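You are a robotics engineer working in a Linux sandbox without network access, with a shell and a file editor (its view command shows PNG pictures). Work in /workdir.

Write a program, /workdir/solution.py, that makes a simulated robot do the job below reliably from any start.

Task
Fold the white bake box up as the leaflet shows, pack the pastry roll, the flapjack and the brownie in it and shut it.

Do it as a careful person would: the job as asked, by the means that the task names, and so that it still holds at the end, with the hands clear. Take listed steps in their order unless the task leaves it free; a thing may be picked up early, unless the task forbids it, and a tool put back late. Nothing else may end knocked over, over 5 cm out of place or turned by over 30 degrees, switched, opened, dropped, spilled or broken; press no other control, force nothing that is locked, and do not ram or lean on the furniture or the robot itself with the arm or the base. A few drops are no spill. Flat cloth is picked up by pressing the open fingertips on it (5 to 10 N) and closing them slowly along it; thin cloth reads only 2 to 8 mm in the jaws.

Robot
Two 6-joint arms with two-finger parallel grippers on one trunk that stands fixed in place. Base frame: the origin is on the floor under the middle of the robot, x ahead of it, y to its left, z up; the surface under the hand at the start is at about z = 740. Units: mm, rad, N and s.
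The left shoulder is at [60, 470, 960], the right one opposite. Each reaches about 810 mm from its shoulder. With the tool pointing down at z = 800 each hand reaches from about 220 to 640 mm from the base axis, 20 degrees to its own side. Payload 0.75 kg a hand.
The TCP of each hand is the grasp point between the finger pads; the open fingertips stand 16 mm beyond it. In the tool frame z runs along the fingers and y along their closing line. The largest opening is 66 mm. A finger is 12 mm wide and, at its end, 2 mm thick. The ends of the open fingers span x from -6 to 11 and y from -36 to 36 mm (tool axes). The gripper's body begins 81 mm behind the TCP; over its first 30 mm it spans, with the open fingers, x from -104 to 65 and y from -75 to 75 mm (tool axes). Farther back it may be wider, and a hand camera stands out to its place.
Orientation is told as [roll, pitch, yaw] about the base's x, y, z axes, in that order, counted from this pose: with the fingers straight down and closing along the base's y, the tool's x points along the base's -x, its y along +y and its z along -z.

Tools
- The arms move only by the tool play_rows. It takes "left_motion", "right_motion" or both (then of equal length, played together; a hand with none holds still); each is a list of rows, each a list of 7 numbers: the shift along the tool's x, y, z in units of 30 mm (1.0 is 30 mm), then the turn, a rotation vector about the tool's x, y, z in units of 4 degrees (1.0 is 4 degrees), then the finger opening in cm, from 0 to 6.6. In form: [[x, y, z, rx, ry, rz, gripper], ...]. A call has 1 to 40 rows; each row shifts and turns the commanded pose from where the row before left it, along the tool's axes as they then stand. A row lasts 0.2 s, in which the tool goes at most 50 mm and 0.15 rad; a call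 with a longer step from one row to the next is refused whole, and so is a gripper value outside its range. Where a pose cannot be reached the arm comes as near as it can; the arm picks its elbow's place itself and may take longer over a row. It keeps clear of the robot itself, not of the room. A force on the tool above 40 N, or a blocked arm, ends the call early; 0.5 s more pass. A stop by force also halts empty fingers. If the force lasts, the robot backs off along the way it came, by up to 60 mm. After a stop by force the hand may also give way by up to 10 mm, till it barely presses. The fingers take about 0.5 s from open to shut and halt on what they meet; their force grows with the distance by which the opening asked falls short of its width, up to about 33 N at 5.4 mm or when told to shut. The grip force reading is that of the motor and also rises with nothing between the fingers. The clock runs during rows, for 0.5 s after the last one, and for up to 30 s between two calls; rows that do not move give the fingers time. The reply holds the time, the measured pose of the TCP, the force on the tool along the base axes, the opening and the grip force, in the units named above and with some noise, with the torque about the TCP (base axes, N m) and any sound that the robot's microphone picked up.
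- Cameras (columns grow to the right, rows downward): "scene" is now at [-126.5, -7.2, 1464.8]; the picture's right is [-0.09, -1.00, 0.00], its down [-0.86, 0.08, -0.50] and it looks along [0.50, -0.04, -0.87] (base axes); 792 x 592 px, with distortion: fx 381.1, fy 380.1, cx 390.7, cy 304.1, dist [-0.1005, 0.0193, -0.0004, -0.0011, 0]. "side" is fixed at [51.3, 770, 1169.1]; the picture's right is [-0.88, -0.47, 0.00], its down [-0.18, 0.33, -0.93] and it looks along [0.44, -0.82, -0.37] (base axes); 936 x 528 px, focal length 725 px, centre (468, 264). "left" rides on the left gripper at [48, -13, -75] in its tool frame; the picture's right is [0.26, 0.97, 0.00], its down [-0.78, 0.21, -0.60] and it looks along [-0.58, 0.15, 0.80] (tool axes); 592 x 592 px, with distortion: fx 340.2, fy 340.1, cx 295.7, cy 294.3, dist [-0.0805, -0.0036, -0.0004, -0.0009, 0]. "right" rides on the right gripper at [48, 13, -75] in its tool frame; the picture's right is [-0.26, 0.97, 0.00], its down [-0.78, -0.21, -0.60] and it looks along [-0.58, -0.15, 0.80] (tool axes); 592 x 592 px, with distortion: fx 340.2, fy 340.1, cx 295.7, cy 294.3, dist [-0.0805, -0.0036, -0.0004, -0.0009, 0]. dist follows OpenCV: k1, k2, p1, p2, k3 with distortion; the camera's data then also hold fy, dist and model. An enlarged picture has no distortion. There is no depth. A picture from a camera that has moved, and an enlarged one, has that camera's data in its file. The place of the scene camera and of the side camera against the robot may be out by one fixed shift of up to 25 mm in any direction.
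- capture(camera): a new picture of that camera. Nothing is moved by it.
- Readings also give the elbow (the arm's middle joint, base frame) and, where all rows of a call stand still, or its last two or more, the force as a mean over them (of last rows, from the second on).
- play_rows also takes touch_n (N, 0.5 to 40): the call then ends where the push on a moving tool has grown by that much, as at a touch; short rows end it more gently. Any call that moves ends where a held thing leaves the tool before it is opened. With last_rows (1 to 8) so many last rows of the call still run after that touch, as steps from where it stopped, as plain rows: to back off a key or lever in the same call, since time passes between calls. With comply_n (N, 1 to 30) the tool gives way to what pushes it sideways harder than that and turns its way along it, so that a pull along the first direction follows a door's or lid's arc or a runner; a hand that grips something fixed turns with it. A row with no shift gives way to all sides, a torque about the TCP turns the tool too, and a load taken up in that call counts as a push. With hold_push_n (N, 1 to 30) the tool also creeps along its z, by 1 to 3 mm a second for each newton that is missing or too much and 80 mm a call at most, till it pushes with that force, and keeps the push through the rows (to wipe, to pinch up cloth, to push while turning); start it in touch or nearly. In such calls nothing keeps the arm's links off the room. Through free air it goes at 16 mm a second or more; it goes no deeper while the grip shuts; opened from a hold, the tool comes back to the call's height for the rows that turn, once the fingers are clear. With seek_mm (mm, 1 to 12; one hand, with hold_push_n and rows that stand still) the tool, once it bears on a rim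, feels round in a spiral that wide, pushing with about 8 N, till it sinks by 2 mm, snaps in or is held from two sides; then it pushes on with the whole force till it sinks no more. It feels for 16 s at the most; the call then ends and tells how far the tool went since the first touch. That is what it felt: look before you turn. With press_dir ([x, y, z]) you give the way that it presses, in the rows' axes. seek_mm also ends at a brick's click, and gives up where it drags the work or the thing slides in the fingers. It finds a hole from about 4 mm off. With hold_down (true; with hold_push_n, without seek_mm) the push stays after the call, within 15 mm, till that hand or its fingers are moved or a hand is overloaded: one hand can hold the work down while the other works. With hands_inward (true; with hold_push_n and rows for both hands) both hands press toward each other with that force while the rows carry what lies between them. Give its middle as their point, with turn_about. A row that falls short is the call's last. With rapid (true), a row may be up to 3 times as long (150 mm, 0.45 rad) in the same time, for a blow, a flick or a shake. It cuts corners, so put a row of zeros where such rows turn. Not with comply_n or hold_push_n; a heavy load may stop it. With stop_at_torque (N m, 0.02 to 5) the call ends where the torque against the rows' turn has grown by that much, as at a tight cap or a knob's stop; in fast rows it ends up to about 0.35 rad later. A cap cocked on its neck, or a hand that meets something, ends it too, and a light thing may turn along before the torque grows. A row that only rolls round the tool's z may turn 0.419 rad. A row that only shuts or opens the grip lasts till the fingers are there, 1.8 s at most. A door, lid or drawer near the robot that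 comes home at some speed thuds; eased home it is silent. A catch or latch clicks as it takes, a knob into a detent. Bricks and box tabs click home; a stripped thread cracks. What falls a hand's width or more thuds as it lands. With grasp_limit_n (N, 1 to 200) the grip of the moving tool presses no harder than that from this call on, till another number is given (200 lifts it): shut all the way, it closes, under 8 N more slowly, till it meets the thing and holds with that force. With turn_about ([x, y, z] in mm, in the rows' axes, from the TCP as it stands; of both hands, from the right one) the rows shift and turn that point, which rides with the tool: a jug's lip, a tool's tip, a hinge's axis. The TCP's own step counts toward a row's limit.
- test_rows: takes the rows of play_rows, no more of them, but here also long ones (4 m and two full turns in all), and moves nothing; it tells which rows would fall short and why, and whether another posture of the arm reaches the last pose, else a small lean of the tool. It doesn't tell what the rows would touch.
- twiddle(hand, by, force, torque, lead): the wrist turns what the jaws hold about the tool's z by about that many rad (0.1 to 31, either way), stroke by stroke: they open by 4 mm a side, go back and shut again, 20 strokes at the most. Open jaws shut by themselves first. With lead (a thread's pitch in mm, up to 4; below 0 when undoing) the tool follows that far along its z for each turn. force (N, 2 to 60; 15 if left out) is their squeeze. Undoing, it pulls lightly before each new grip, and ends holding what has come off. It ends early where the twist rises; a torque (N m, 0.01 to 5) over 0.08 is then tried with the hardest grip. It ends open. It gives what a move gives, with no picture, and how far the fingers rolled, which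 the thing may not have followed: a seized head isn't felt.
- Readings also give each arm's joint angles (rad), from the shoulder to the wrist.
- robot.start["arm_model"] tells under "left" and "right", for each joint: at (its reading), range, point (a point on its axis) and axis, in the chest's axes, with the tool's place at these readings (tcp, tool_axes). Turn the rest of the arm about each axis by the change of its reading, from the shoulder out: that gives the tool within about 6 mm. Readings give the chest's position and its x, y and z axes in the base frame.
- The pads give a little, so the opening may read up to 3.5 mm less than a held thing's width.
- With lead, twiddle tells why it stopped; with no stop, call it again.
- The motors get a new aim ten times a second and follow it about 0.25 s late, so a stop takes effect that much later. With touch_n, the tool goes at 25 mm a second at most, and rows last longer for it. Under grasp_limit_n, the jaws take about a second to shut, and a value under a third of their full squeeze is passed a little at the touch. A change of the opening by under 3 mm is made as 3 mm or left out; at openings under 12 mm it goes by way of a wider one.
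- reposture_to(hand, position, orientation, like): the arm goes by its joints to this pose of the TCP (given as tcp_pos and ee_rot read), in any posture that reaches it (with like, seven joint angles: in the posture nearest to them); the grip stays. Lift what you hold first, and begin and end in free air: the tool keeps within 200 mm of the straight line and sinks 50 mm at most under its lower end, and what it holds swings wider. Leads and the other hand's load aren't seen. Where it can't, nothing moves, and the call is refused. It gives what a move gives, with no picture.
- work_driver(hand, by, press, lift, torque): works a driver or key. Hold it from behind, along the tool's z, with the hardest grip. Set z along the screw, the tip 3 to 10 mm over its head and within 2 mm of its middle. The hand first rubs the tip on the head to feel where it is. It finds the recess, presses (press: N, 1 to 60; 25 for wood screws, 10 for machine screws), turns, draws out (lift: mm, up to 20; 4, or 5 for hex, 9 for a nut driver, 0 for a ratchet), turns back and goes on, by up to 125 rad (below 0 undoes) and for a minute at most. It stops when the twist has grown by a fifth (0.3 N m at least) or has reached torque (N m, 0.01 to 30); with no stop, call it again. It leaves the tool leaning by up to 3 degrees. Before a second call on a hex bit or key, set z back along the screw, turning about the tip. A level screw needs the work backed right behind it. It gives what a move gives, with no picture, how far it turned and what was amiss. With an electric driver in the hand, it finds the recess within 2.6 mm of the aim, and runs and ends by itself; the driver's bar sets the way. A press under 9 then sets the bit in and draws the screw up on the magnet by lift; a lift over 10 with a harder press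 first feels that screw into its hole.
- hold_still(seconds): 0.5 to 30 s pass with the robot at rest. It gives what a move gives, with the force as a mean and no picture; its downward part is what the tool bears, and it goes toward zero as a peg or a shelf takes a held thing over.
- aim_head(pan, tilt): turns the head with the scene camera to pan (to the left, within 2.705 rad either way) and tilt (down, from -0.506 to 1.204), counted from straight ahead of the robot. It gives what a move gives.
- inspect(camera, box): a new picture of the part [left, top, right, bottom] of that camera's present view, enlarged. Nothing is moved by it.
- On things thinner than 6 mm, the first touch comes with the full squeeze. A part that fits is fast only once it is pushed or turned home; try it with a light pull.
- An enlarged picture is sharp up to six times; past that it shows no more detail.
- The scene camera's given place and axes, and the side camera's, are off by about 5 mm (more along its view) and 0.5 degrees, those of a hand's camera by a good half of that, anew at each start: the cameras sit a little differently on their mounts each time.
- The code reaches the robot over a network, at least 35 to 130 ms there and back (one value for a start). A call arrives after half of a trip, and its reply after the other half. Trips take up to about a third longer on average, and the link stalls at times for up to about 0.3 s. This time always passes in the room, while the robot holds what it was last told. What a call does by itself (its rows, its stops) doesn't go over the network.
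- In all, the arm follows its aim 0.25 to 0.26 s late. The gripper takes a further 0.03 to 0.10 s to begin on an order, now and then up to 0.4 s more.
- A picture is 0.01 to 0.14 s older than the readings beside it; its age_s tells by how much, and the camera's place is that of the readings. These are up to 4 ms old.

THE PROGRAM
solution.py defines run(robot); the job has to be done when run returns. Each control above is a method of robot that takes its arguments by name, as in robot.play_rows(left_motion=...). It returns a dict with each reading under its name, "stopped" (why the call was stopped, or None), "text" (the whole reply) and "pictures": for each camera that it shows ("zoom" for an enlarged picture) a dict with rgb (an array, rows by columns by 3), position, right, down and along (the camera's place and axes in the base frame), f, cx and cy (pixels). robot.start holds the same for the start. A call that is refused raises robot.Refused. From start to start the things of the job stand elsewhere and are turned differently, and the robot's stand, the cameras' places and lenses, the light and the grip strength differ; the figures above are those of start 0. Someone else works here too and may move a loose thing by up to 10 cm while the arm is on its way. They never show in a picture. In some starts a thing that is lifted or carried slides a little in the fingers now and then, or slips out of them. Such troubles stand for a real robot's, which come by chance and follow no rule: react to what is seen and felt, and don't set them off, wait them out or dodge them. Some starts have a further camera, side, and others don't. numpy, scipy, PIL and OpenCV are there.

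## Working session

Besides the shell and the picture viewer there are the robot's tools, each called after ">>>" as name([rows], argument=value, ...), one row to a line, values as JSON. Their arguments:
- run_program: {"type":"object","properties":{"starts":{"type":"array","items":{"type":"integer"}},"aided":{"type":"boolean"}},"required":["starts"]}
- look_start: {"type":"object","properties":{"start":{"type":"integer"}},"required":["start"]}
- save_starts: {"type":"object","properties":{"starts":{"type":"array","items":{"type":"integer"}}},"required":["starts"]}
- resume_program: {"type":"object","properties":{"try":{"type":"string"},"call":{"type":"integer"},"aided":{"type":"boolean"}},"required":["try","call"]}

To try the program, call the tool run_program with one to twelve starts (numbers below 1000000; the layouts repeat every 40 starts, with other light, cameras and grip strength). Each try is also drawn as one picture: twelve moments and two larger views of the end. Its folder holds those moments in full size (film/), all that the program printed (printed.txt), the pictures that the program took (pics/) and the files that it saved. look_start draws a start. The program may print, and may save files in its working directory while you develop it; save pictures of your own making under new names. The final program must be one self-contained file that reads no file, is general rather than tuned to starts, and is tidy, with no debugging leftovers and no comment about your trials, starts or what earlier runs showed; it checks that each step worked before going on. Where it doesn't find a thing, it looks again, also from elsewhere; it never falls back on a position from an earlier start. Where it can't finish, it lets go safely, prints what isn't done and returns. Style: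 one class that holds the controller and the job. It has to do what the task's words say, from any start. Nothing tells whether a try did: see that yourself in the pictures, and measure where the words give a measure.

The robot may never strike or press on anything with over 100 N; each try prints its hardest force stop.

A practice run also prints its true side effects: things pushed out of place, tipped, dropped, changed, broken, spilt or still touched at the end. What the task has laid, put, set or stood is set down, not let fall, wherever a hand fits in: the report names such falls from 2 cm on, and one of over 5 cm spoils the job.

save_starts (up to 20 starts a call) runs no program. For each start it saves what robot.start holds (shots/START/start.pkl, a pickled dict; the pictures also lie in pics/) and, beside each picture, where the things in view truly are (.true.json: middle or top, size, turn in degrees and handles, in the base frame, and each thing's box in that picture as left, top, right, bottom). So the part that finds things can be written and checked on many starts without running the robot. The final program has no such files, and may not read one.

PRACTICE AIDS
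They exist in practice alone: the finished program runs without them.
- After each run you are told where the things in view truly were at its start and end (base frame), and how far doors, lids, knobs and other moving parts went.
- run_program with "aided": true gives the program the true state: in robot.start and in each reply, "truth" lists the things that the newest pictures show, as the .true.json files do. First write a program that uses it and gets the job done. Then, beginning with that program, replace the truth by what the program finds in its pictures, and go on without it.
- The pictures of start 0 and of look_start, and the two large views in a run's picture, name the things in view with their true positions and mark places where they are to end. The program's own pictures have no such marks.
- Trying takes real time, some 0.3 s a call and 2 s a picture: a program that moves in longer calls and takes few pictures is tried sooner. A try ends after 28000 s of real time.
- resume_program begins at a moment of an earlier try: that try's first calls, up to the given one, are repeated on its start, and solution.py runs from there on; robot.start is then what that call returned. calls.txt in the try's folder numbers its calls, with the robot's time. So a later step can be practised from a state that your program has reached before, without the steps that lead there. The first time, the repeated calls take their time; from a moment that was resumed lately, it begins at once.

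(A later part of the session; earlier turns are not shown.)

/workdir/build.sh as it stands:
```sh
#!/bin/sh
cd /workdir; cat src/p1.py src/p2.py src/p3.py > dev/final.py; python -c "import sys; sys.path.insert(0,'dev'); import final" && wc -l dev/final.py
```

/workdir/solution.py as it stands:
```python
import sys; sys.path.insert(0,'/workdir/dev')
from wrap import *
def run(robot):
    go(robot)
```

```bash
cd /workdir; sed -n 200,580p src/p1.py; awk 'length>120' dev/final.py | wc -l; python -m pyflakes dev/final.py 2>&1 | head
```

```text
def panel_corners(state):
    return [np.c_[shape, np.zeros(len(shape))] @ spin.T + shift
            for spin, shift, (*_, shape) in zip(*frames(state), PANELS.values())]


def first_hit(spins, shifts, eye, points, skip=-1):
    """For rays from the eye through the points: how far along (1 at the point) they first meet a panel, and which."""
    hits = np.full((len(PANELS), len(points)), np.inf)
    for k, (*_, shape) in enumerate(PANELS.values()):
        start, rays = (eye - shifts[k]) @ spins[k], (points - eye) @ spins[k]
        t = -start[2] / (rays[:, 2] + 1e-9)
        hit, inside = start[:2] + t[:, None] * rays[:, :2], (t > 0) & (skip != k)
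        for a, b in zip(np.array(shape, float), np.roll(shape, -1, 0)):
            inside &= (hit - a) @ unit([a[1] - b[1], b[0] - a[0]]) < 1
        hits[k, inside] = t[inside]
    return hits.min(0), np.where(np.isinf(hits.min(0)), -1, hits.argmin(0))


def edge_table(step=5):
    """Points along the panels' edges: place, tangent, panel, whether cut rather than creased, whether of a slot."""
    rows = []
    loops = [(name, shape) for name, (*_, shape) in PANELS.items()]
    loops += [('base', [(x - 18, 65.5), (x + 18, 65.5), (x + 18, 70.2), (x - 18, 70.2)]) for x in (-50, 50)]
    for number, (name, shape) in enumerate(loops):
        slot = number >= len(PANELS)
        creases = [] if slot else [p for n, p in PANELS.items() if name in (n, p[0]) and p[0]]
        for a, b in zip(np.array(shape, float), np.roll(shape, -1, 0)):
            length = np.linalg.norm(b - a)
            for u in np.linspace(3, length - 3, int(length / step)) / length if length > 10 else ():
                p = a + u * (b - a)
                cut = all(abs((p - at) @ np.array(way)) > 1.5 for _, at, way, _ in creases)
                if name == 'inner' and p[1] > 179 and 30 < abs(p[0]) < 70:
                    p = p + [0, 3] if 36 < abs(p[0]) < 64 else None
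                if p is not None:
                    rows.append([*p, 0, *((b - a) / length), 0, INDEX[name], cut, slot])
    rows = np.array(rows)
    return rows[:, :3], rows[:, 3:6], rows[:, 6].astype(int), rows[:, 7] > 0, rows[:, 8] > 0


EDGE_AT, EDGE_ALONG, EDGE_PANEL, EDGE_CUT, EDGE_SLOT = edge_table()
FLAT = np.zeros(3 + len(HINGES))
ON_OUTLINE = first_hit(*frames(FLAT), 1e5 * EZ, EDGE_AT + 8 * np.cross(EZ, EDGE_ALONG) + TABLE * EZ)[1] < 0


# ---------------------------------------------------------------- vision

def project(pic, points, eye, axes):
    d = (points - eye) @ axes
    z = np.maximum(d[..., 2], 1.)
    x, y = d[..., 0] / z, d[..., 1] / z
    if 'dist' in pic:
        k1, k2, p1, p2, k3 = pic['dist']
        r = np.minimum(x * x + y * y, 2.5)
        s = 1 + k1 * r + k2 * r * r + k3 * r ** 3
        x, y = x * s + 2 * p1 * x * y + p2 * (r + 2 * x * x), y * s + p1 * (r + 2 * y * y) + 2 * p2 * x * y
    return np.stack([pic['cx'] + pic['f'] * x, pic['cy'] + pic.get('fy', pic['f']) * y], -1)


def in_view(pic, cam, points):
    uv, sight = project(pic, points, *cam), unit(points - cam[0])
    return (uv > 5).all(-1) & (uv < np.array(pic['rgb'].shape[1::-1]) - 6).all(-1) & (sight @ cam[1][:, 2] > 0.55)


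def told_pose(pic):
    return np.array(pic['position'], float), np.stack([pic['right'], pic['down'], pic['along']], 1).astype(float)


def mount(hand, error=np.zeros(6)):
    """Place and axes of a hand's camera in the tool's frame."""
    s = SIDE[hand]
    axes = np.array([[-0.2568 * s, -0.7752, -0.5772], [0.9665, -0.206 * s, -0.1534 * s], [0, -0.5973, 0.802]])
    return np.array([47.85, 12.3 * s, -74.6]) + error[:3], rotmat(error[3:]) @ rotmat(rotvec(axes))


def prepare(pic):
    """Adds to a picture how white each pixel is, and where no dark body (an arm, a finger) hides the view."""
    rgb = pic['smooth'] = cv2.GaussianBlur(pic['rgb'].astype(np.float32), (0, 0), 0.7)
    level = np.percentile(rgb[..., 2], 98)
    dark = cv2.morphologyEx((rgb[..., 0] < 0.36 * level).astype(np.uint8), cv2.MORPH_OPEN, np.ones((9, 9)))
    pic['white'] = (rgb[..., 2] - 0.6 * rgb[..., 0]) / level
    pic['clear'] = 1 - cv2.dilate(dark, np.ones((9, 9))).astype(np.float32)
    return pic


def sample(image, uv):
    grid = uv.astype(np.float32).reshape(-1, *uv.shape[-2:])
    found = cv2.remap(image, grid[..., 0], grid[..., 1], cv2.INTER_LINEAR, borderMode=cv2.BORDER_REPLICATE)
    return found.reshape(uv.shape[:-1] + image.shape[2:])


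def tints(rgb):
    return np.log((rgb[..., :1] + 3) / (rgb[..., 1:] + 3))


def image_normals(pic, cam, points, tangents, outward):
    uv = project(pic, points, *cam)
    normal = unit((project(pic, points + 0.1 * tangents, *cam) - uv)[:, ::-1] * [1, -1])
    normal *= np.where(((project(pic, points + 0.1 * outward, *cam) - uv) * normal).sum(1) < 0, -1, 1)[:, None]
    return uv, normal


def peak(score, steps):
    rows = np.arange(len(score))
    k = np.clip(score.argmax(1), 1, score.shape[1] - 2)
    a, b, c = score[rows, k - 1], score[rows, k], score[rows, k + 1]
    shift = np.clip(0.5 * (a - c) / np.minimum(a - 2 * b + c, -1e-6), -0.5, 0.5)
    return steps[k] + shift * (steps[1] - steps[0]), b


def placed(points, box):
    return np.asarray(points, float) @ rz(box[2]).T + [box[0], box[1], TABLE]


def match_outline(pic, cam, state):
    """Edge points of the panels lying flat that agree with one camera pose near the given one, or None."""
    flat = ON_OUTLINE & (frames(state)[0][EDGE_PANEL, 2, 2] > cos(3))
    points, along = EDGE_AT[flat] + CARD * EZ, EDGE_ALONG[flat] @ rz(state[2]).T
    places = placed(points, state)
    for reach in (40, 25, 12, 6, 3):
        uv, normal = image_normals(pic, cam, places, along, np.cross(EZ, along))
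        steps = np.arange(-reach - 6, reach + 6.01, 0.5)
        rgb = sample(pic['smooth'], uv[:, None] + normal[:, None] * steps[:, None])
        blue, tint = rgb[..., 2], (rgb[..., 0] - rgb[..., 2]) / (rgb[..., 0] + rgb[..., 2] + 10)
        shift, strength = peak((blue[:, 10:-14] - blue[:, 14:-10]) * (tint[:, 24:] - tint[:, 6:-18] > 0.1),
                               steps[12:-12])
        found, good = uv + normal * shift[:, None], (strength > 8) & in_view(pic, cam, places)
        if good.sum() < 25:
            return None
        centre = places[good].mean(0)

        def moved(x):
            spin = rotmat(x[3:] / 200)
            return centre + spin @ (cam[0] - centre) + x[:3], spin @ cam[1]

        fit = least_squares(lambda x: np.r_[((project(pic, places, *moved(x)) - found) * normal).sum(1) * good,
                                            x * 0.01 * reach], np.zeros(6), loss='cauchy', f_scale=reach / 6)
        cam = moved(fit.x)
    agree = good & (np.abs(fit.fun[:-6]) < 0.8)
    if agree.sum() < max(40, 0.7 * good.sum()):
        return None
    card, wood = (np.median(tints(sample(pic['smooth'], (found + normal * d)[agree])), 0) for d in (-7, 14))
    return dict(pic=pic, points=points[agree], found=found[agree], normal=normal[agree], tints=(card, wood))


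def match_fingers(hand, pics):
    """Edge points of the open fingers in the pictures of their hand's camera."""
    rows = []
    for s in (1, -1):
        y = s * pics[0]['opening'] / 2
        for a, b, outward, count in (([-1.07, y, 16.36], [8.61, y, 16.36], EZ, 6),
                                     ([-1.07, y, 16.36], [-15.07, y + s * 3.76, -23.64], -EX, 12),
                                     ([8.61, y + s * 2.66, 16.36], [13.81, y + s * 12.88, -8.64], [0, s, 0.4], 10)):
            along = unit(np.subtract(b, a))
            rows += [(p, along, outward) for p in np.linspace(a + 1.5 * along, b - 1.5 * along, count)]
    points, tangents, outward = np.array(rows, float).transpose(1, 0, 2)
    grey = np.max([p['smooth'].mean(2) for p in pics], 0)
    grey = np.minimum(grey, 2 * np.percentile(grey, 10) + 60)
    pic, (eye, axes), error = pics[0], mount(hand), np.zeros(3)
    for reach in (30, 18, 8, 4, 3):
        uv, normal = image_normals(pic, (eye + error, axes), points, tangents, outward)
        steps = np.arange(-reach - 1, reach + 1.01, 0.25)
        line = sample(grey, uv[:, None] + normal[:, None] * steps[:, None])
        shift, strength = peak(line[:, 8:] - line[:, :-8], steps[4:-4])
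        found, good = uv + normal * shift[:, None], strength > 12
        fit = least_squares(lambda x: np.r_[((project(pic, points, eye + x, axes) - found) * normal).sum(1) * good,
                                            x * 0.03 * reach], error, loss='cauchy', f_scale=reach / 6)
        error = fit.x
    good &= np.abs(fit.fun[:-3]) < 1.2
    return dict(pic=pic, points=points[good], found=found[good], normal=normal[good])


def edge_points(spins, shifts, which, face):
    k = EDGE_PANEL[which]
    return np.einsum('nij,nj->ni', spins[k], EDGE_AT[which] + face[:, None] * EZ * CARD / 2) + shifts[k]


def visible_edges(pic, cam, spins, shifts):
    """Edge points at which white card is seen to end: numbers, faces, pixels and picture normals out of the white.

    An outer face is brightest when turned up, grey when upright and brown, like the table, when turned down.
    """
    every, k = np.arange(len(EDGE_AT)), EDGE_PANEL
    faces = np.sign(((cam[0] - shifts) * spins[:, :, 2]).sum(1))
    up = faces * spins[:, 2, 2]
    white, bright = up > np.where(faces > 0, -0.3, -0.08), np.r_[up > np.where(faces > 0, -0.3, 0.4), False]
    face, normal = faces[k], spins[k, :, 2]
    points = edge_points(spins, shifts, every, face)
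    along = np.einsum('nij,nj->ni', spins[k], EDGE_ALONG)
    outward, back = np.cross(normal, along), -face[:, None] * normal * CARD
    uv, across = image_normals(pic, cam, points, along, outward)
    rim = ((project(pic, points + back, *cam) - uv) * across).sum(1)
    breadth = ((uv - project(pic, points - 8 * outward, *cam)) * across).sum(1)
    beside = points + 3.5 * outward + back * np.where(rim > 0, 1, 0.5)[:, None]
    (depth, behind), distance = first_hit(spins, shifts, cam[0], beside, k), np.linalg.norm(points - cam[0], axis=1)
    outline = (~bright[k] | (breadth < 2)) & EDGE_CUT & bright[behind] & (np.abs(rim) + breadth > 2)
    outline &= (depth - 1) * distance > 12
    ends = (EDGE_CUT & (rim > 1.2) & (outward[:, 2] > -0.5)) | ((behind < 0) & (bright[k] | (outward[:, 2] > 0.5)))
    shut_lid = (k == INDEX['lid']) & (up[k] > 0.9) & (face < 0)
    good = outline | (white[k] & (breadth > 2) & (ends | EDGE_SLOT | shut_lid))
    good &= (1 - first_hit(spins, shifts, cam[0], points - 3 * outward, k)[0]) * distance < 1
    good &= in_view(pic, cam, points)
    face, across = np.where(outline & (rim > 0), -face, face), np.where(outline[:, None], -across, across)
    return every[good], face[good], project(pic, edge_points(spins, shifts, every, face), *cam)[good], across[good]


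def edge_profile(pic, uv, across, reach):
    """How much like the end of a white face the picture looks at each half pixel along the normals."""
    if not len(uv):
        return np.zeros((0, int(4 * reach) + 1))
    line = uv[:, None] + across[:, None] * np.arange(-reach - 1.5, reach + 1.51, 0.5)[:, None]
    white = sample(pic['white'], line)
    return (white[:, :-6] - white[:, 6:]) * sample(pic['clear'], line)[:, 3:-3] / 0.3


def edge_marks(view, state, panels=PANELS):
    """For each edge point of these panels that should show in a view, how clearly it does (0 to 1)."""
    which, _, uv, across = visible_edges(*view, *frames(state))
    keep = np.isin(EDGE_PANEL[which], [INDEX[name] for name in panels])
    if keep.any():
        keep &= sample(view[0]['clear'], uv) > 0.5
    return np.clip(edge_profile(view[0], uv[keep], across[keep], 2.5).max(1) / 0.5, 0, 1)


def fit_box(views, state, spread):
    """Fits a state of the box, known to within the spread, to views (picture, camera pose)."""
    free = np.flatnonzero(spread > 0)
    slack = [[1.5, 1.5, 1, 0.004, 0.004, 0.004 * (len(views) > 1)]] + [[0, 0, 1, 0.006, 0.006, 0]] * (len(views) - 1)
    scale = np.r_[spread[free], np.ravel(slack)]
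    y, cover = np.zeros(len(scale)), np.eye(len(scale))

    def unpack(y):
        now, cams = state.copy(), []
        now[free] += (y * scale)[:len(free)]
        for (_, (eye, axes)), nudge in zip(views, (y * scale)[len(free):].reshape(-1, 6)):
            spot, spin = eye + axes[:, 2] * (TABLE - eye[2]) / min(axes[2, 2], -0.5), rotmat(nudge[3:])
            cams.append((spot + spin @ (eye - spot) + nudge[:3], spin @ axes))
        return now, frames(now), cams

    def offsets(y, seen):
        _, panels, cams = unpack(y)
        return np.concatenate([((project(pic, edge_points(*panels, which, face), *cam) - uv) * across).sum(1)
                               for (pic, _), cam, (which, face, uv, across) in zip(views, cams, seen)])

    for _ in range(7):
        _, panels, cams = unpack(y)
        seen = [visible_edges(pic, cam, *panels) for (pic, _), cam in zip(views, cams)]
        if sum(len(s[0]) for s in seen) < 10:
            break
        slope = np.stack([offsets(y + 1e-3 * e, seen) for e in np.eye(len(y))], 1) / 1e-3
        doubt = np.sqrt(np.einsum('ni,ij,nj->n', slope, cover, slope) + 1.5)
        reach = int(min(2.5 * doubt.max(), 70)) + 2
        steps = np.arange(-reach, reach + 0.01, 0.5)
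        score = np.vstack([edge_profile(pic, uv, across, reach) for (pic, _), (*_, uv, across) in zip(views, seen)])
        crest = (score >= np.roll(score, 1, 1)) & (score >= np.roll(score, -1, 1))
        best = (np.clip(score, 0, 0.6) * crest * np.exp(-0.25 * (steps / doubt[:, None]) ** 2)).argmax(1)
        found, strength = peak(np.where(np.abs(np.arange(len(steps)) - best[:, None]) < 2, score, -1), steps)
        trust = np.clip(strength / 0.3 - 0.5, 0, 1) * (np.abs(found) < 2.5 * doubt + 1)
        move = np.zeros(len(y))
        for width in (1, 0.5, 0.25, 0.25):
            noise = np.hypot(width * doubt, 0.8)
            weight = trust / (1 + ((found - slope @ move) / noise) ** 2) ** 2 / (noise ** 2 * 6)
            known = slope.T @ (slope * weight[:, None]) + np.eye(len(y))
            move = np.linalg.solve(known, slope.T @ (weight * found) - y)
        y, cover = y + move, np.linalg.inv(known) + cover * 0.3
    now, _, cams = unpack(y)
    return now, [(pic, cam) for (pic, _), cam in zip(views, cams)]


def table_grid(cell, z):
    xs, ys = np.arange(100, 850, cell), np.arange(-800, 600, cell)
    return np.stack([*np.meshgrid(xs, ys, indexing='ij'), np.full((len(xs), len(ys)), z)], -1)


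def stamp(polygons, cell, half):
    """A picture, on the table's grid, of polygons given about its middle."""
    image = np.zeros((2 * half + 1, 2 * half + 1), np.uint8)
    for polygon in polygons:
        cv2.fillPoly(image, [np.round((polygon[:, 1::-1] / cell + half) * 8).astype(np.int32)], 1, shift=3)
    return image


def search_box(view, state, yaws, cell=4.):
    """Coarse search for the box's outline against the table: likely places (x, y, yaw), best first."""
    pic, (eye, _) = view
    grid, half, found = table_grid(cell, TABLE), int(360 / cell), []
    uv = project(pic, grid, *view[1])
    known, tint = in_view(*view, grid) & (sample(pic['clear'], uv) > 0.5), tints(sample(pic['smooth'], uv))[..., 1]
    near = known & (np.abs(grid[..., 0] - 420) < 200) & (np.abs(grid[..., 1] + 200) < 450)
    if near.sum() < 500:
        return []
    card, wood = np.percentile(tint[near], [8, 70])
    evidence = np.clip((card + wood - 2 * tint) / (wood - card + 1e-6) * 2, -1, 1) * known
    evidence = np.pad(evidence.astype(np.float32), half)
    for yaw in yaws:
        rays = [corners - eye for corners in panel_corners(np.r_[state[:2], yaw, state[3:]])]
        shape = stamp([(eye + r * (TABLE - eye[2]) / r[:, 2:])[:, :2] - state[:2] for r in rays], cell, half)
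        ring = np.ones((9, 9))
        pattern = 2.3 * shape - cv2.dilate(shape, ring) - cv2.erode(shape, ring)
        match = cv2.matchTemplate(evidence, pattern.astype(np.float32), cv2.TM_CCORR)
        best = np.unravel_index(match.argmax(), match.shape)
        found.append((match[best], (*grid[best][:2], yaw)))
    return [place for _, place in sorted(found, reverse=True)]


def bake_shape(name):
    *size, power = BAKES[name][:4]
    ways = np.array([(cos(b) * cos(a), cos(b) * sin(a), sin(b))
                     for a in range(0, 360, 15) for b in (-60, -35, -15, 0, 15, 35, 60)])
    return (ways / (np.abs(ways) ** power).sum(1, keepdims=True) ** (1 / power) + EZ) * size / 2 + 3.5 * EZ


def likeness(pic, name, uv):
    """From 1 where a picture has this bake's colour to -1 where it has another; 0 where an arm is in the way."""
    tint = sample(pic['tints'], uv)
    own, wood = (np.linalg.norm((tint - colour) * [3, 1], axis=-1) for colour in (BAKES[name][4], WOOD))
    return np.clip((np.minimum(wood, 0.36) - own) / 0.1, -1, 1) * sample(pic['unhidden'], uv)


def fit_bake(view, name, start, spread):
    """Fits a bake's outline to the patch of its colour: its place (x, y, yaw), a mark of up to 3 and its tint."""
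    (pic, cam), shape = view, bake_shape(name)
    scale = pic['f'] / np.linalg.norm(placed(15 * EZ, start) - cam[0])

    def outline(place):
        hull = cv2.convexHull(project(pic, placed(shape, place), *cam).astype(np.float32))[:, 0]
        hull = np.vstack([hull, hull[:1]])
        run = np.r_[0, np.cumsum(np.linalg.norm(np.diff(hull, axis=0), axis=1))]
        rim = np.stack([np.interp(np.linspace(0, run[-1], 72, endpoint=False), run, c) for c in hull.T], 1)
        outward = unit(np.roll(rim, -1, 0) - np.roll(rim, 1, 0))[:, ::-1] * [scale, -scale]
        inside = [rim.mean(0) + share * (rim - rim.mean(0)) for share in (0.25, 0.55)]
        return np.array(inside + [rim + d * outward for d in (-4, -1.5, 1.5, 4)])

    def mark(place):
        lines = outline(place)
        seen = (lines > 0).all(-1) & (lines < pic['rgb'].shape[1::-1]).all(-1)
        return (likeness(pic, name, lines) * seen).mean(1) @ [0.5, 0.5, 0.5, 0.5, -0.5, -0.5]

    spread = np.array([spread, spread, 1.5 * spread])
    fit = minimize(lambda x: 0.02 * x @ x - mark(start + x * spread), np.zeros(3), method='Nelder-Mead',
                   options=dict(initial_simplex=np.vstack([ZERO, np.eye(3)]) - 0.25, xatol=0.03, fatol=0.003))
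    place = start + fit.x * spread
    return place, mark(place), np.median(sample(pic['tints'], outline(place)[:2]).reshape(-1, 2), 0)


def search_bakes(view, cell=3.):
    """The places (x, y, yaw) of the bakes that show in a view, by name."""
    pic, cam = view
    grid, half, options = table_grid(cell, TABLE + 17), int(75 / cell), []
    for name, (length, width, _, _, colour, _) in BAKES.items():
        alike = np.pad(likeness(pic, name, project(pic, grid, *cam)) * in_view(*view, grid), half).astype(np.float32)
        corners = np.array([(1, 1, 0), (1, -1, 0), (-1, -1, 0), (-1, 1, 0)]) * [length + 4, width + 4, 0] / 2
        yaws, matches = np.arange(0, 180, 10), []
        for yaw in yaws:
            shape = stamp([corners @ rz(yaw).T], cell, half)
            pattern = 1.6 * shape - 0.6 * cv2.dilate(shape, np.ones((7, 7)))
            matches.append(cv2.matchTemplate(alike, pattern.astype(np.float32), cv2.TM_CCORR))
        best, fits = np.max(matches, 0), [(None, 0.)]
        for _ in range(4):
            at = np.unravel_index(best.argmax(), best.shape)
            best[np.linalg.norm(grid - grid[at], axis=-1) < 35] = -np.inf
            place, mark, tint = fit_bake(view, name, np.r_[grid[at][:2], yaws[np.argmax([m[at] for m in matches])]], 8)
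            if mark > 1.3:
                fits.append((place, mark - min(np.linalg.norm((tint - colour) * [6, 2]), 1.5) - 0.7))
        options.append(fits)

    def merit(choice):
        spots = [place[:2] for place, _ in choice if place is not None]
        apart = all(np.linalg.norm(a - b) > 30 for a, b in itertools.combinations(spots, 2))
        return sum(mark for _, mark in choice) if apart else -1

    choice = max(itertools.product(*options), key=merit)
    return {name: place for name, (place, _) in zip(BAKES, choice) if place is not None}


0
python3.13: No module named pyflakes
```

```bash
cd /workdir; ./build.sh; cp dev/final.py solution.py; cp dev/final.py dev/final_092.py; python -c "import ast;ast.parse(open('solution.py').read())"; grep -n "open(\|pickle\|truth\|import " solution.py
```

```text
1776 dev/final.py
7:import itertools
8:import re
10:import cv2
11:import numpy as np
12:from scipy.optimize import least_squares, minimize
13:from scipy.spatial.transform import Rotation
```

>>> run_program(starts=[123,124,125,126,127,128,129,130,131,132,133,134])

```text
start 123: the program ran to its end; ended at 2094 s after 876 calls; force stops 0; side effects: none; picture: runs/092_start123/film.png
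truly, at the start (base frame, mm): white bake box middle [444.0, -196.0, 741.0], turned 24.0 degrees; pastry roll middle [509.0, 335.0, 758.0], turned -6.0 degrees; white bake box inside top [443.0, -195.0, 743.0], turned 24.0 degrees; flapjack middle [496.0, 261.0, 755.0], turned -15.0 degrees; brownie middle [483.0, 184.0, 756.0], turned -2.0 degrees; white bake box lid middle [366.0, -18.0, 741.0], turned to 0.0 degrees (shut 90.0, open 0.0); white bake box back wall middle [404.0, -105.0, 741.0], turned to -0.0 degrees (shut 90.0, open 0.0); white bake box left lid wing middle [267.0, -58.0, 741.0], turned to 0.0 degrees (shut 90.0, open 0.0); white bake box left back ear middle [297.0, -152.0, 741.0], turned to 0.0 degrees (shut 90.0, open 0.0); white bake box lid flap middle [330.0, 64.0, 741.0], turned to 0.0 degrees (shut 90.0, open 0.0); baking sheet middle [496.0, 261.0, 744.0], turned -10.0 degrees; white bake box right lid wing middle [462.0, 27.0, 741.0], turned to 0.0 degrees (shut 90.0, open 0.0); white bake box right back ear middle [511.0, -58.0, 741.0], turned to 0.0 degrees (shut 90.0, open 0.0); white bake box left side middle [336.0, -243.0, 741.0], turned to 0.0 degrees (shut 90.0, open 0.0); white bake box right side middle [551.0, -149.0, 741.0], turned to 0.0 degrees (shut 90.0, open 0.0); white bake box front wall middle [484.0, -288.0, 741.0], turned to -0.0 degrees (shut 90.0, open 0.0)
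truly, at the end (base frame, mm): white bake box middle [365.0, -135.0, 741.0], turned -161.0 degrees; pastry roll middle [308.0, -153.0, 757.0], turned -70.0 degrees; white bake box inside top [365.0, -137.0, 743.0], turned -161.0 degrees; flapjack middle [421.0, -126.0, 754.0], turned -76.0 degrees; brownie middle [367.0, -145.0, 755.0], turned -72.0 degrees; orange t-shirt middle [584.0, 554.0, 775.0], its own corners (two of the hem, then the upper outer ends) [[644.0, 578.0, 741.0], [593.0, 531.0, 741.0], [478.0, 565.0, 741.0], [560.0, 593.0, 741.0]], the middle of its top edge [568.0, 575.0, 817.0], 17% lying open; baking sheet middle [496.0, 261.0, 744.0], turned -10.0 degrees; lens cloth middle [537.0, -776.0, 756.0], its own corners [[509.0, -702.0, 741.0], [517.0, -783.0, 741.0], [601.0, -892.0, 741.0], [479.0, -802.0, 741.0]], 24% lying open; white bake box right back ear middle [329.0, -223.0, 767.0], turned to 89.5 degrees (shut 90.0, open 0.0); white bake box back wall middle [390.0, -206.0, 767.0], turned to 88.0 degrees (shut 90.0, open 0.0); white bake box right lid wing middle [284.0, -167.0, 774.0], turned to 90.1 degrees (shut 90.0, open 0.0); white bake box right side middle [278.0, -165.0, 767.0], turned to 89.2 degrees (shut 90.0, open 0.0)
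truly, parts that move: white bake box lid turns from 90 (shut) to 0 (open) degrees: 0 at the start, -0.4 to 91.3 on the way, 91.3 at the end; white bake box back wall turns from 90 (shut) to 0 (open) degrees: -0 at the start, -0.5 to 90.5 on the way, 88 at the end; white bake box left lid wing turns from 90 (shut) to 0 (open) degrees: 0 at the start, 0 to 160.2 on the way, 90.1 at the end; white bake box left back ear turns from 90 (shut) to 0 (open) degrees: 0 at the start, -6.9 to 152 on the way, 89.5 at the end; white bake box lid flap turns from 90 (shut) to 0 (open) degrees: 0 at the start, 0 to 99.2 on the way, 88.4 at the end; white bake box right lid wing turns from 90 (shut) to 0 (open) degrees: 0 at the start, 0 to 155.5 on the way, 90.1 at the end; white bake box right back ear turns from 90 (shut) to 0 (open) degrees: 0 at the start, -10.2 to 153 on the way, 89.5 at the end; white bake box left side turns from 90 (shut) to 0 (open) degrees: 0 at the start, 0 to 139.5 on the way, 89.2 at the end
done: find the flat box
done: measure the right arm
done: draw the box near
done: fold up the nearer side
done: turn the box square
done: measure both arms
done: fold up the other side
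done: fold in the right ears
done: fold in the left ears
done: raise the front wall
done: lock the front wall
done: fold the right wing
done: fold the left wing
done: fold the flap
done: raise the back wall
done: pack the pastry roll
done: pack the flapjack
done: pack the brownie
done: shut the lid

start 124: the program ran to its end; ended at 2366 s after 1020 calls; force stops 0; side effects: none; picture: runs/092_start124/film.png
truly, at the start (base frame, mm): white bake box middle [480.0, -137.0, 741.0], turned -173.0 degrees; pastry roll middle [571.0, 193.0, 758.0], turned -68.0 degrees; white bake box inside top [480.0, -139.0, 743.0], turned -173.0 degrees; flapjack middle [499.0, 169.0, 755.0], turned -77.0 degrees; brownie middle [426.0, 145.0, 756.0], turned -64.0 degrees; white bake box right side middle [364.0, -151.0, 741.0], turned to 0.0 degrees (shut 90.0, open 0.0); white bake box right back ear middle [376.0, -249.0, 741.0], turned to 0.0 degrees (shut 90.0, open 0.0); baking sheet middle [499.0, 169.0, 744.0], turned -72.0 degrees; white bake box back wall middle [492.0, -236.0, 741.0], turned to -0.0 degrees (shut 90.0, open 0.0); white bake box inner wall middle [462.0, 19.0, 741.0], turned to -0.0 degrees (shut 90.0, open 0.0); white bake box right front ear middle [352.0, -52.0, 741.0], turned to -0.0 degrees (shut 90.0, open 0.0); white bake box wall top middle [465.0, -9.0, 741.0], turned to -0.0 degrees (shut 90.0, open 0.0); white bake box right lid wing middle [398.0, -346.0, 741.0], turned to 0.0 degrees (shut 90.0, open 0.0); white bake box front wall middle [468.0, -38.0, 741.0], turned to -0.0 degrees (shut 90.0, open 0.0); white bake box lid middle [503.0, -330.0, 741.0], turned to 0.0 degrees (shut 90.0, open 0.0); white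 bake box left side middle [597.0, -123.0, 741.0], turned to 0.0 degrees (shut 90.0, open 0.0)
truly, at the end (base frame, mm): white bake box middle [361.0, -137.0, 741.0], turned -161.0 degrees; pastry roll middle [307.0, -160.0, 757.0], turned -66.0 degrees; white bake box inside top [361.0, -139.0, 743.0], turned -161.0 degrees; flapjack middle [418.0, -126.0, 754.0], turned -76.0 degrees; brownie middle [367.0, -151.0, 755.0], turned -72.0 degrees; orange t-shirt middle [584.0, 454.0, 775.0], its own corners (two of the hem, then the upper outer ends) [[644.0, 479.0, 741.0], [593.0, 431.0, 741.0], [478.0, 465.0, 741.0], [559.0, 493.0, 741.0]], the middle of its top edge [568.0, 475.0, 817.0], 17% lying open; white bake box right back ear middle [324.0, -225.0, 767.0], turned to 89.4 degrees (shut 90.0, open 0.0); white bake box back wall middle [385.0, -209.0, 767.0], turned to 87.6 degrees (shut 90.0, open 0.0); baking sheet middle [499.0, 169.0, 744.0], turned -72.0 degrees; white bake box right lid wing middle [280.0, -170.0, 772.0], turned to 89.6 degrees (shut 90.0, open 0.0); white bake box right side middle [274.0, -167.0, 767.0], turned to 89.4 degrees (shut 90.0, open 0.0)
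truly, parts that move: white bake box right side turns from 90 (shut) to 0 (open) degrees: 0 at the start, 0 to 140.1 on the way, 89.4 at the end; white bake box right back ear turns from 90 (shut) to 0 (open) degrees: 0 at the start, -8.2 to 153 on the way, 89.4 at the end; white bake box back wall turns from 90 (shut) to 0 (open) degrees: -0 at the start, -0.6 to 90.5 on the way, 87.6 at the end; white bake box inner wall turns from 90 (shut) to 0 (open) degrees: -0 at the start, -0.5 to 110.2 on the way, 90.3 at the end; white bake box right front ear turns from 90 (shut) to 0 (open) degrees: -0 at the start, -8 to 142.3 on the way, 89.6 at the end; white bake box wall top turns from 90 (shut) to 0 (open) degrees: -0 at the start, -0.3 to 97.2 on the way, 88.9 at the end; white bake box right lid wing turns from 90 (shut) to 0 (open) degrees: 0 at the start, 0 to 151.3 on the way, 89.6 at the end; white bake box front wall turns from 90 (shut) to 0 (open) degrees: -0 at the start, -1.9 to 93.7 on the way, 89.4 at the end
done: find the flat box
done: measure the right arm
done: draw the box near
done: fold up the nearer side
done: turn the box square
done: measure both arms
done: fold up the other side
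done: fold in the right ears
done: fold in the left ears
done: raise the front wall
done: lock the front wall
done: fold the right wing
done: fold the left wing
done: fold the flap
done: raise the back wall
done: pack the pastry roll
done: pack the flapjack
done: pack the brownie
done: shut the lid

start 125: the program ran to its end; ended at 2084 s after 864 calls; force stops 0; side effects: none; picture: runs/092_start125/film.png
truly, at the start (base frame, mm): white bake box middle [401.0, -108.0, 741.0], turned 160.0 degrees; pastry roll middle [441.0, 200.0, 758.0], turned -71.0 degrees; white bake box inside top [401.0, -110.0, 743.0], turned 160.0 degrees; flapjack middle [369.0, 180.0, 755.0], turned -80.0 degrees; brownie middle [294.0, 160.0, 756.0], turned -67.0 degrees; white bake box right side middle [292.0, -68.0, 741.0], turned to 0.0 degrees (shut 90.0, open 0.0); white bake box right front ear middle [326.0, 26.0, 741.0], turned to -0.0 degrees (shut 90.0, open 0.0); white bake box front wall middle [436.0, -15.0, 741.0], turned to -0.0 degrees (shut 90.0, open 0.0); white bake box right back ear middle [257.0, -161.0, 741.0], turned to 0.0 degrees (shut 90.0, open 0.0); white bake box back wall middle [367.0, -202.0, 741.0], turned to -0.0 degrees (shut 90.0, open 0.0); white bake box wall top middle [446.0, 12.0, 741.0], turned to -0.0 degrees (shut 90.0, open 0.0); white bake box inner wall middle [456.0, 39.0, 741.0], turned to -0.0 degrees (shut 90.0, open 0.0); baking sheet middle [369.0, 180.0, 744.0], turned -75.0 degrees; white bake box left side middle [511.0, -149.0, 741.0], turned to 0.0 degrees (shut 90.0, open 0.0); white bake box left front ear middle [546.0, -55.0, 741.0], turned to -0.0 degrees (shut 90.0, open 0.0); white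 bake box right lid wing middle [233.0, -256.0, 741.0], turned to 0.0 degrees (shut 90.0, open 0.0)
truly, at the end (base frame, mm): white bake box middle [351.0, -134.0, 741.0], turned -160.0 degrees; pastry roll middle [297.0, -158.0, 757.0], turned -67.0 degrees; white bake box inside top [352.0, -136.0, 743.0], turned -160.0 degrees; flapjack middle [406.0, -117.0, 754.0], turned -73.0 degrees; brownie middle [357.0, -144.0, 755.0], turned -70.0 degrees; orange t-shirt middle [534.0, 504.0, 775.0], its own corners (two of the hem, then the upper outer ends) [[593.0, 529.0, 741.0], [543.0, 481.0, 741.0], [428.0, 515.0, 741.0], [509.0, 543.0, 741.0]], the middle of its top edge [518.0, 525.0, 817.0], 17% lying open; lens cloth middle [487.0, -826.0, 756.0], its own corners [[459.0, -751.0, 741.0], [468.0, -832.0, 741.0], [552.0, -942.0, 741.0], [429.0, -852.0, 741.0]], 24% lying open; white bake box right back ear middle [316.0, -223.0, 767.0], turned to 89.4 degrees (shut 90.0, open 0.0); baking sheet middle [369.0, 180.0, 744.0], turned -75.0 degrees; white bake box back wall middle [377.0, -205.0, 767.0], turned to 87.3 degrees (shut 90.0, open 0.0); white bake box right lid wing middle [271.0, -167.0, 777.0], turned to 91.0 degrees (shut 90.0, open 0.0); white bake box right side middle [265.0, -166.0, 767.0], turned to 89.2 degrees (shut 90.0, open 0.0); white bake box left back ear middle [435.0, -180.0, 767.0], turned to 89.4 degrees (shut 90.0, open 0.0)
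truly, parts that move: white bake box right side turns from 90 (shut) to 0 (open) degrees: 0 at the start, 0 to 141 on the way, 89.2 at the end; white bake box right front ear turns from 90 (shut) to 0 (open) degrees: -0 at the start, -9.9 to 139.6 on the way, 89.6 at the end; white bake box front wall turns from 90 (shut) to 0 (open) degrees: -0 at the start, -1.6 to 93.7 on the way, 89.4 at the end; white bake box right back ear turns from 90 (shut) to 0 (open) degrees: 0 at the start, -10.1 to 152.6 on the way, 89.4 at the end; white bake box back wall turns from 90 (shut) to 0 (open) degrees: -0 at the start, -1.3 to 90.5 on the way, 87.3 at the end; white bake box wall top turns from 90 (shut) to 0 (open) degrees: -0 at the start, -0.5 to 97.8 on the way, 88.3 at the end; white bake box inner wall turns from 90 (shut) to 0 (open) degrees: -0 at the start, -0 to 109.3 on the way, 90.9 at the end; white bake box left side turns from 90 (shut) to 0 (open) degrees: 0 at the start, 0 to 143.8 on the way, 89.2 at the end
done: find the flat box
done: measure the right arm
done: draw the box near
done: fold up the nearer side
done: turn the box square
done: measure both arms
done: fold up the other side
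done: fold in the right ears
done: fold in the left ears
done: raise the front wall
done: lock the front wall
done: fold the right wing
done: fold the left wing
done: fold the flap
done: raise the back wall
done: pack the pastry roll
done: pack the flapjack
done: pack the brownie
done: shut the lid

start 126: the program ran to its end; ended at 2355 s after 1020 calls; force stops 2, the hardest at 40 N; side effects: none; picture: runs/092_start126/film.png
truly, at the start (base frame, mm): white bake box middle [416.0, -116.0, 741.0], turned -164.0 degrees; pastry roll middle [324.0, 270.0, 758.0], turned 80.0 degrees; white bake box inside top [416.0, -118.0, 743.0], turned -164.0 degrees; flapjack middle [396.0, 252.0, 755.0], turned 71.0 degrees; brownie middle [472.0, 234.0, 756.0], turned 84.0 degrees; baking sheet middle [396.0, 252.0, 744.0], turned 76.0 degrees; white bake box right front ear middle [276.0, -51.0, 741.0], turned to -0.0 degrees (shut 90.0, open 0.0); white bake box front wall middle [389.0, -20.0, 741.0], turned to -0.0 degrees (shut 90.0, open 0.0); white bake box wall top middle [381.0, 8.0, 741.0], turned to -0.0 degrees (shut 90.0, open 0.0); white bake box right side middle [303.0, -147.0, 741.0], turned to 0.0 degrees (shut 90.0, open 0.0); white bake box inner wall middle [374.0, 35.0, 741.0], turned to -0.0 degrees (shut 90.0, open 0.0); white bake box right back ear middle [330.0, -243.0, 741.0], turned to 0.0 degrees (shut 90.0, open 0.0); white bake box left front ear middle [502.0, 12.0, 741.0], turned to -0.0 degrees (shut 90.0, open 0.0); white bake box back wall middle [443.0, -212.0, 741.0], turned to -0.0 degrees (shut 90.0, open 0.0); white bake box left side middle [529.0, -84.0, 741.0], turned to 0.0 degrees (shut 90.0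, open 0.0); white bake box left back ear middle [555.0, -180.0, 741.0], turned to 0.0 degrees (shut 90.0, open 0.0)
truly, at the end (base frame, mm): white bake box middle [367.0, -137.0, 741.0], turned -162.0 degrees; pastry roll middle [310.0, -157.0, 757.0], turned 109.0 degrees; white bake box inside top [367.0, -139.0, 743.0], turned -162.0 degrees; flapjack middle [423.0, -122.0, 754.0], turned 108.0 degrees; brownie middle [374.0, -153.0, 755.0], turned 18.0 degrees; orange t-shirt middle [534.0, 604.0, 775.0], its own corners (two of the hem, then the upper outer ends) [[593.0, 629.0, 741.0], [543.0, 581.0, 741.0], [428.0, 615.0, 741.0], [509.0, 643.0, 741.0]], the middle of its top edge [518.0, 625.0, 817.0], 17% lying open; lens cloth middle [487.0, -726.0, 756.0], its own corners [[459.0, -651.0, 741.0], [468.0, -732.0, 741.0], [552.0, -842.0, 741.0], [429.0, -752.0, 741.0]], 24% lying open; baking sheet middle [396.0, 252.0, 744.0], turned 76.0 degrees; white bake box right back ear middle [328.0, -224.0, 767.0], turned to 89.5 degrees (shut 90.0, open 0.0); white bake box back wall middle [390.0, -209.0, 767.0], turned to 87.6 degrees (shut 90.0, open 0.0); white bake box right lid wing middle [286.0, -168.0, 771.0], turned to 91.0 degrees (shut 90.0, open 0.0); white bake box right side middle [279.0, -165.0, 767.0], turned to 89.6 degrees (shut 90.0, open 0.0); white bake box left back ear middle [449.0, -185.0, 767.0], turned to 89.5 degrees (shut 90.0, open 0.0)
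truly, parts that move: white bake box right front ear turns from 90 (shut) to 0 (open) degrees: -0 at the start, -9.1 to 142.3 on the way, 89.6 at the end; white bake box front wall turns from 90 (shut) to 0 (open) degrees: -0 at the start, -2.1 to 94.7 on the way, 89.4 at the end; white bake box wall top turns from 90 (shut) to 0 (open) degrees: -0 at the start, -0.5 to 97.7 on the way, 88.7 at the end; white bake box right side turns from 90 (shut) to 0 (open) degrees: 0 at the start, 0 to 140.6 on the way, 89.6 at the end; white bake box inner wall turns from 90 (shut) to 0 (open) degrees: -0 at the start, -0 to 109.6 on the way, 90.5 at the end; white bake box right back ear turns from 90 (shut) to 0 (open) degrees: 0 at the start, -9.3 to 152.7 on the way, 89.5 at the end; white bake box left front ear turns from 90 (shut) to 0 (open) degrees: -0 at the start, -9 to 136.6 on the way, 89.6 at the end; white bake box back wall turns from 90 (shut) to 0 (open) degrees: -0 at the start, -0.9 to 90.5 on the way, 87.6 at the end
done: find the flat box
done: measure the right arm
done: draw the box near
done: fold up the nearer side
done: turn the box square
done: measure both arms
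done: fold up the other side
done: fold in the right ears
done: fold in the left ears
done: raise the front wall
pressing no harder, as stopped in row 1 (right hand): the force on the tool passed its limit at 40 N (the readings are from after the stop); the commanded pose is now the measured one
done: lock the front wall
done: fold the right wing
trying again, as stopped in row 1 (right hand): the force on the tool passed its limit at 40 N (the readings are from after the stop); the commanded pose is now the measured one
done: fold the left wing
done: fold the flap
done: raise the back wall
done: pack the pastry roll
done: pack the flapjack
done: pack the brownie
done: shut the lid

start 127: the program ran to its end; ended at 2321 s after 1010 calls; force stops 0; side effects: none; picture: runs/092_start127/film.png
truly, at the start (base frame, mm): white bake box middle [437.0, -79.0, 741.0], turned 153.0 degrees; pastry roll middle [352.0, 209.0, 758.0], turned 114.0 degrees; white bake box inside top [436.0, -80.0, 743.0], turned 153.0 degrees; flapjack middle [422.0, 235.0, 755.0], turned 105.0 degrees; brownie middle [495.0, 262.0, 756.0], turned 118.0 degrees; white bake box right side middle [333.0, -26.0, 741.0], turned to 0.0 degrees (shut 90.0, open 0.0); white bake box right back ear middle [288.0, -114.0, 741.0], turned to 0.0 degrees (shut 90.0, open 0.0); white bake box right front ear middle [378.0, 63.0, 741.0], turned to -0.0 degrees (shut 90.0, open 0.0); white bake box back wall middle [392.0, -168.0, 741.0], turned to -0.0 degrees (shut 90.0, open 0.0); white bake box front wall middle [482.0, 10.0, 741.0], turned to -0.0 degrees (shut 90.0, open 0.0); baking sheet middle [422.0, 235.0, 744.0], turned 110.0 degrees; orange t-shirt middle [584.0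, 554.0, 775.0], its own corners (two of the hem, then the upper outer ends) [[644.0, 578.0, 741.0], [593.0, 531.0, 741.0], [478.0, 565.0, 741.0], [560.0, 593.0, 741.0]], the middle of its top edge [568.0, 575.0, 817.0], 17% lying open; white bake box wall top middle [495.0, 36.0, 741.0], turned to -0.0 degrees (shut 90.0, open 0.0); white bake box right lid wing middle [252.0, -206.0, 741.0], turned to 0.0 degrees (shut 90.0, open 0.0); white bake box inner wall middle [508.0, 61.0, 741.0], turned to -0.0 degrees (shut 90.0, open 0.0); white bake box lid middle [349.0, -252.0, 741.0], turned to 0.0 degrees (shut 90.0, open 0.0)
truly, at the end (base frame, mm): white bake box middle [369.0, -141.0, 741.0], turned -161.0 degrees; pastry roll middle [318.0, -169.0, 757.0], turned 117.0 degrees; white bake box inside top [370.0, -142.0, 743.0], turned -161.0 degrees; flapjack middle [425.0, -126.0, 754.0], turned 106.0 degrees; brownie middle [377.0, -155.0, 755.0], turned 109.0 degrees; orange t-shirt middle [584.0, 554.0, 775.0], its own corners (two of the hem, then the upper outer ends) [[644.0, 578.0, 741.0], [593.0, 531.0, 741.0], [478.0, 565.0, 741.0], [560.0, 593.0, 741.0]], the middle of its top edge [568.0, 575.0, 817.0], 17% lying open; baking sheet middle [422.0, 235.0, 744.0], turned 110.0 degrees; lens cloth middle [537.0, -776.0, 756.0], its own corners [[509.0, -702.0, 741.0], [517.0, -783.0, 741.0], [601.0, -892.0, 741.0], [479.0, -802.0, 741.0]], 24% lying open; white bake box right back ear middle [332.0, -228.0, 767.0], turned to 89.4 degrees (shut 90.0, open 0.0); white bake box back wall middle [394.0, -212.0, 767.0], turned to 87.3 degrees (shut 90.0, open 0.0); white bake box right lid wing middle [288.0, -172.0, 776.0], turned to 91.0 degrees (shut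 90.0, open 0.0); white bake box right side middle [282.0, -171.0, 767.0], turned to 89.1 degrees (shut 90.0, open 0.0)
truly, parts that move: white bake box right side turns from 90 (shut) to 0 (open) degrees: 0 at the start, 0 to 140.4 on the way, 89.1 at the end; white bake box right back ear turns from 90 (shut) to 0 (open) degrees: 0 at the start, -8.9 to 152.1 on the way, 89.4 at the end; white bake box right front ear turns from 90 (shut) to 0 (open) degrees: -0 at the start, -8.7 to 141.1 on the way, 89.6 at the end; white bake box back wall turns from 90 (shut) to 0 (open) degrees: -0 at the start, -0.8 to 90.5 on the way, 87.3 at the end; white bake box front wall turns from 90 (shut) to 0 (open) degrees: -0 at the start, -1.8 to 94.8 on the way, 89.4 at the end; white bake box wall top turns from 90 (shut) to 0 (open) degrees: -0 at the start, -0.5 to 97.4 on the way, 88.8 at the end; white bake box right lid wing turns from 90 (shut) to 0 (open) degrees: 0 at the start, 0 to 153.7 on the way, 91 at the end; white bake box inner wall turns from 90 (shut) to 0 (open) degrees: -0 at the start, -1.3 to 109.6 on the way, 90.4 at the end
done: find the flat box
done: measure the right arm
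done: draw the box near
done: fold up the nearer side
done: turn the box square
done: measure both arms
done: fold up the other side
done: fold in the right ears
done: fold in the left ears
done: raise the front wall
done: lock the front wall
done: fold the right wing
done: fold the left wing
done: fold the flap
done: raise the back wall
done: pack the pastry roll
done: pack the flapjack
done: pack the brownie
done: shut the lid

start 128: the program ran to its end; ended at 2459 s after 1060 calls; force stops 0; side effects: none; picture: runs/092_start128/film.png
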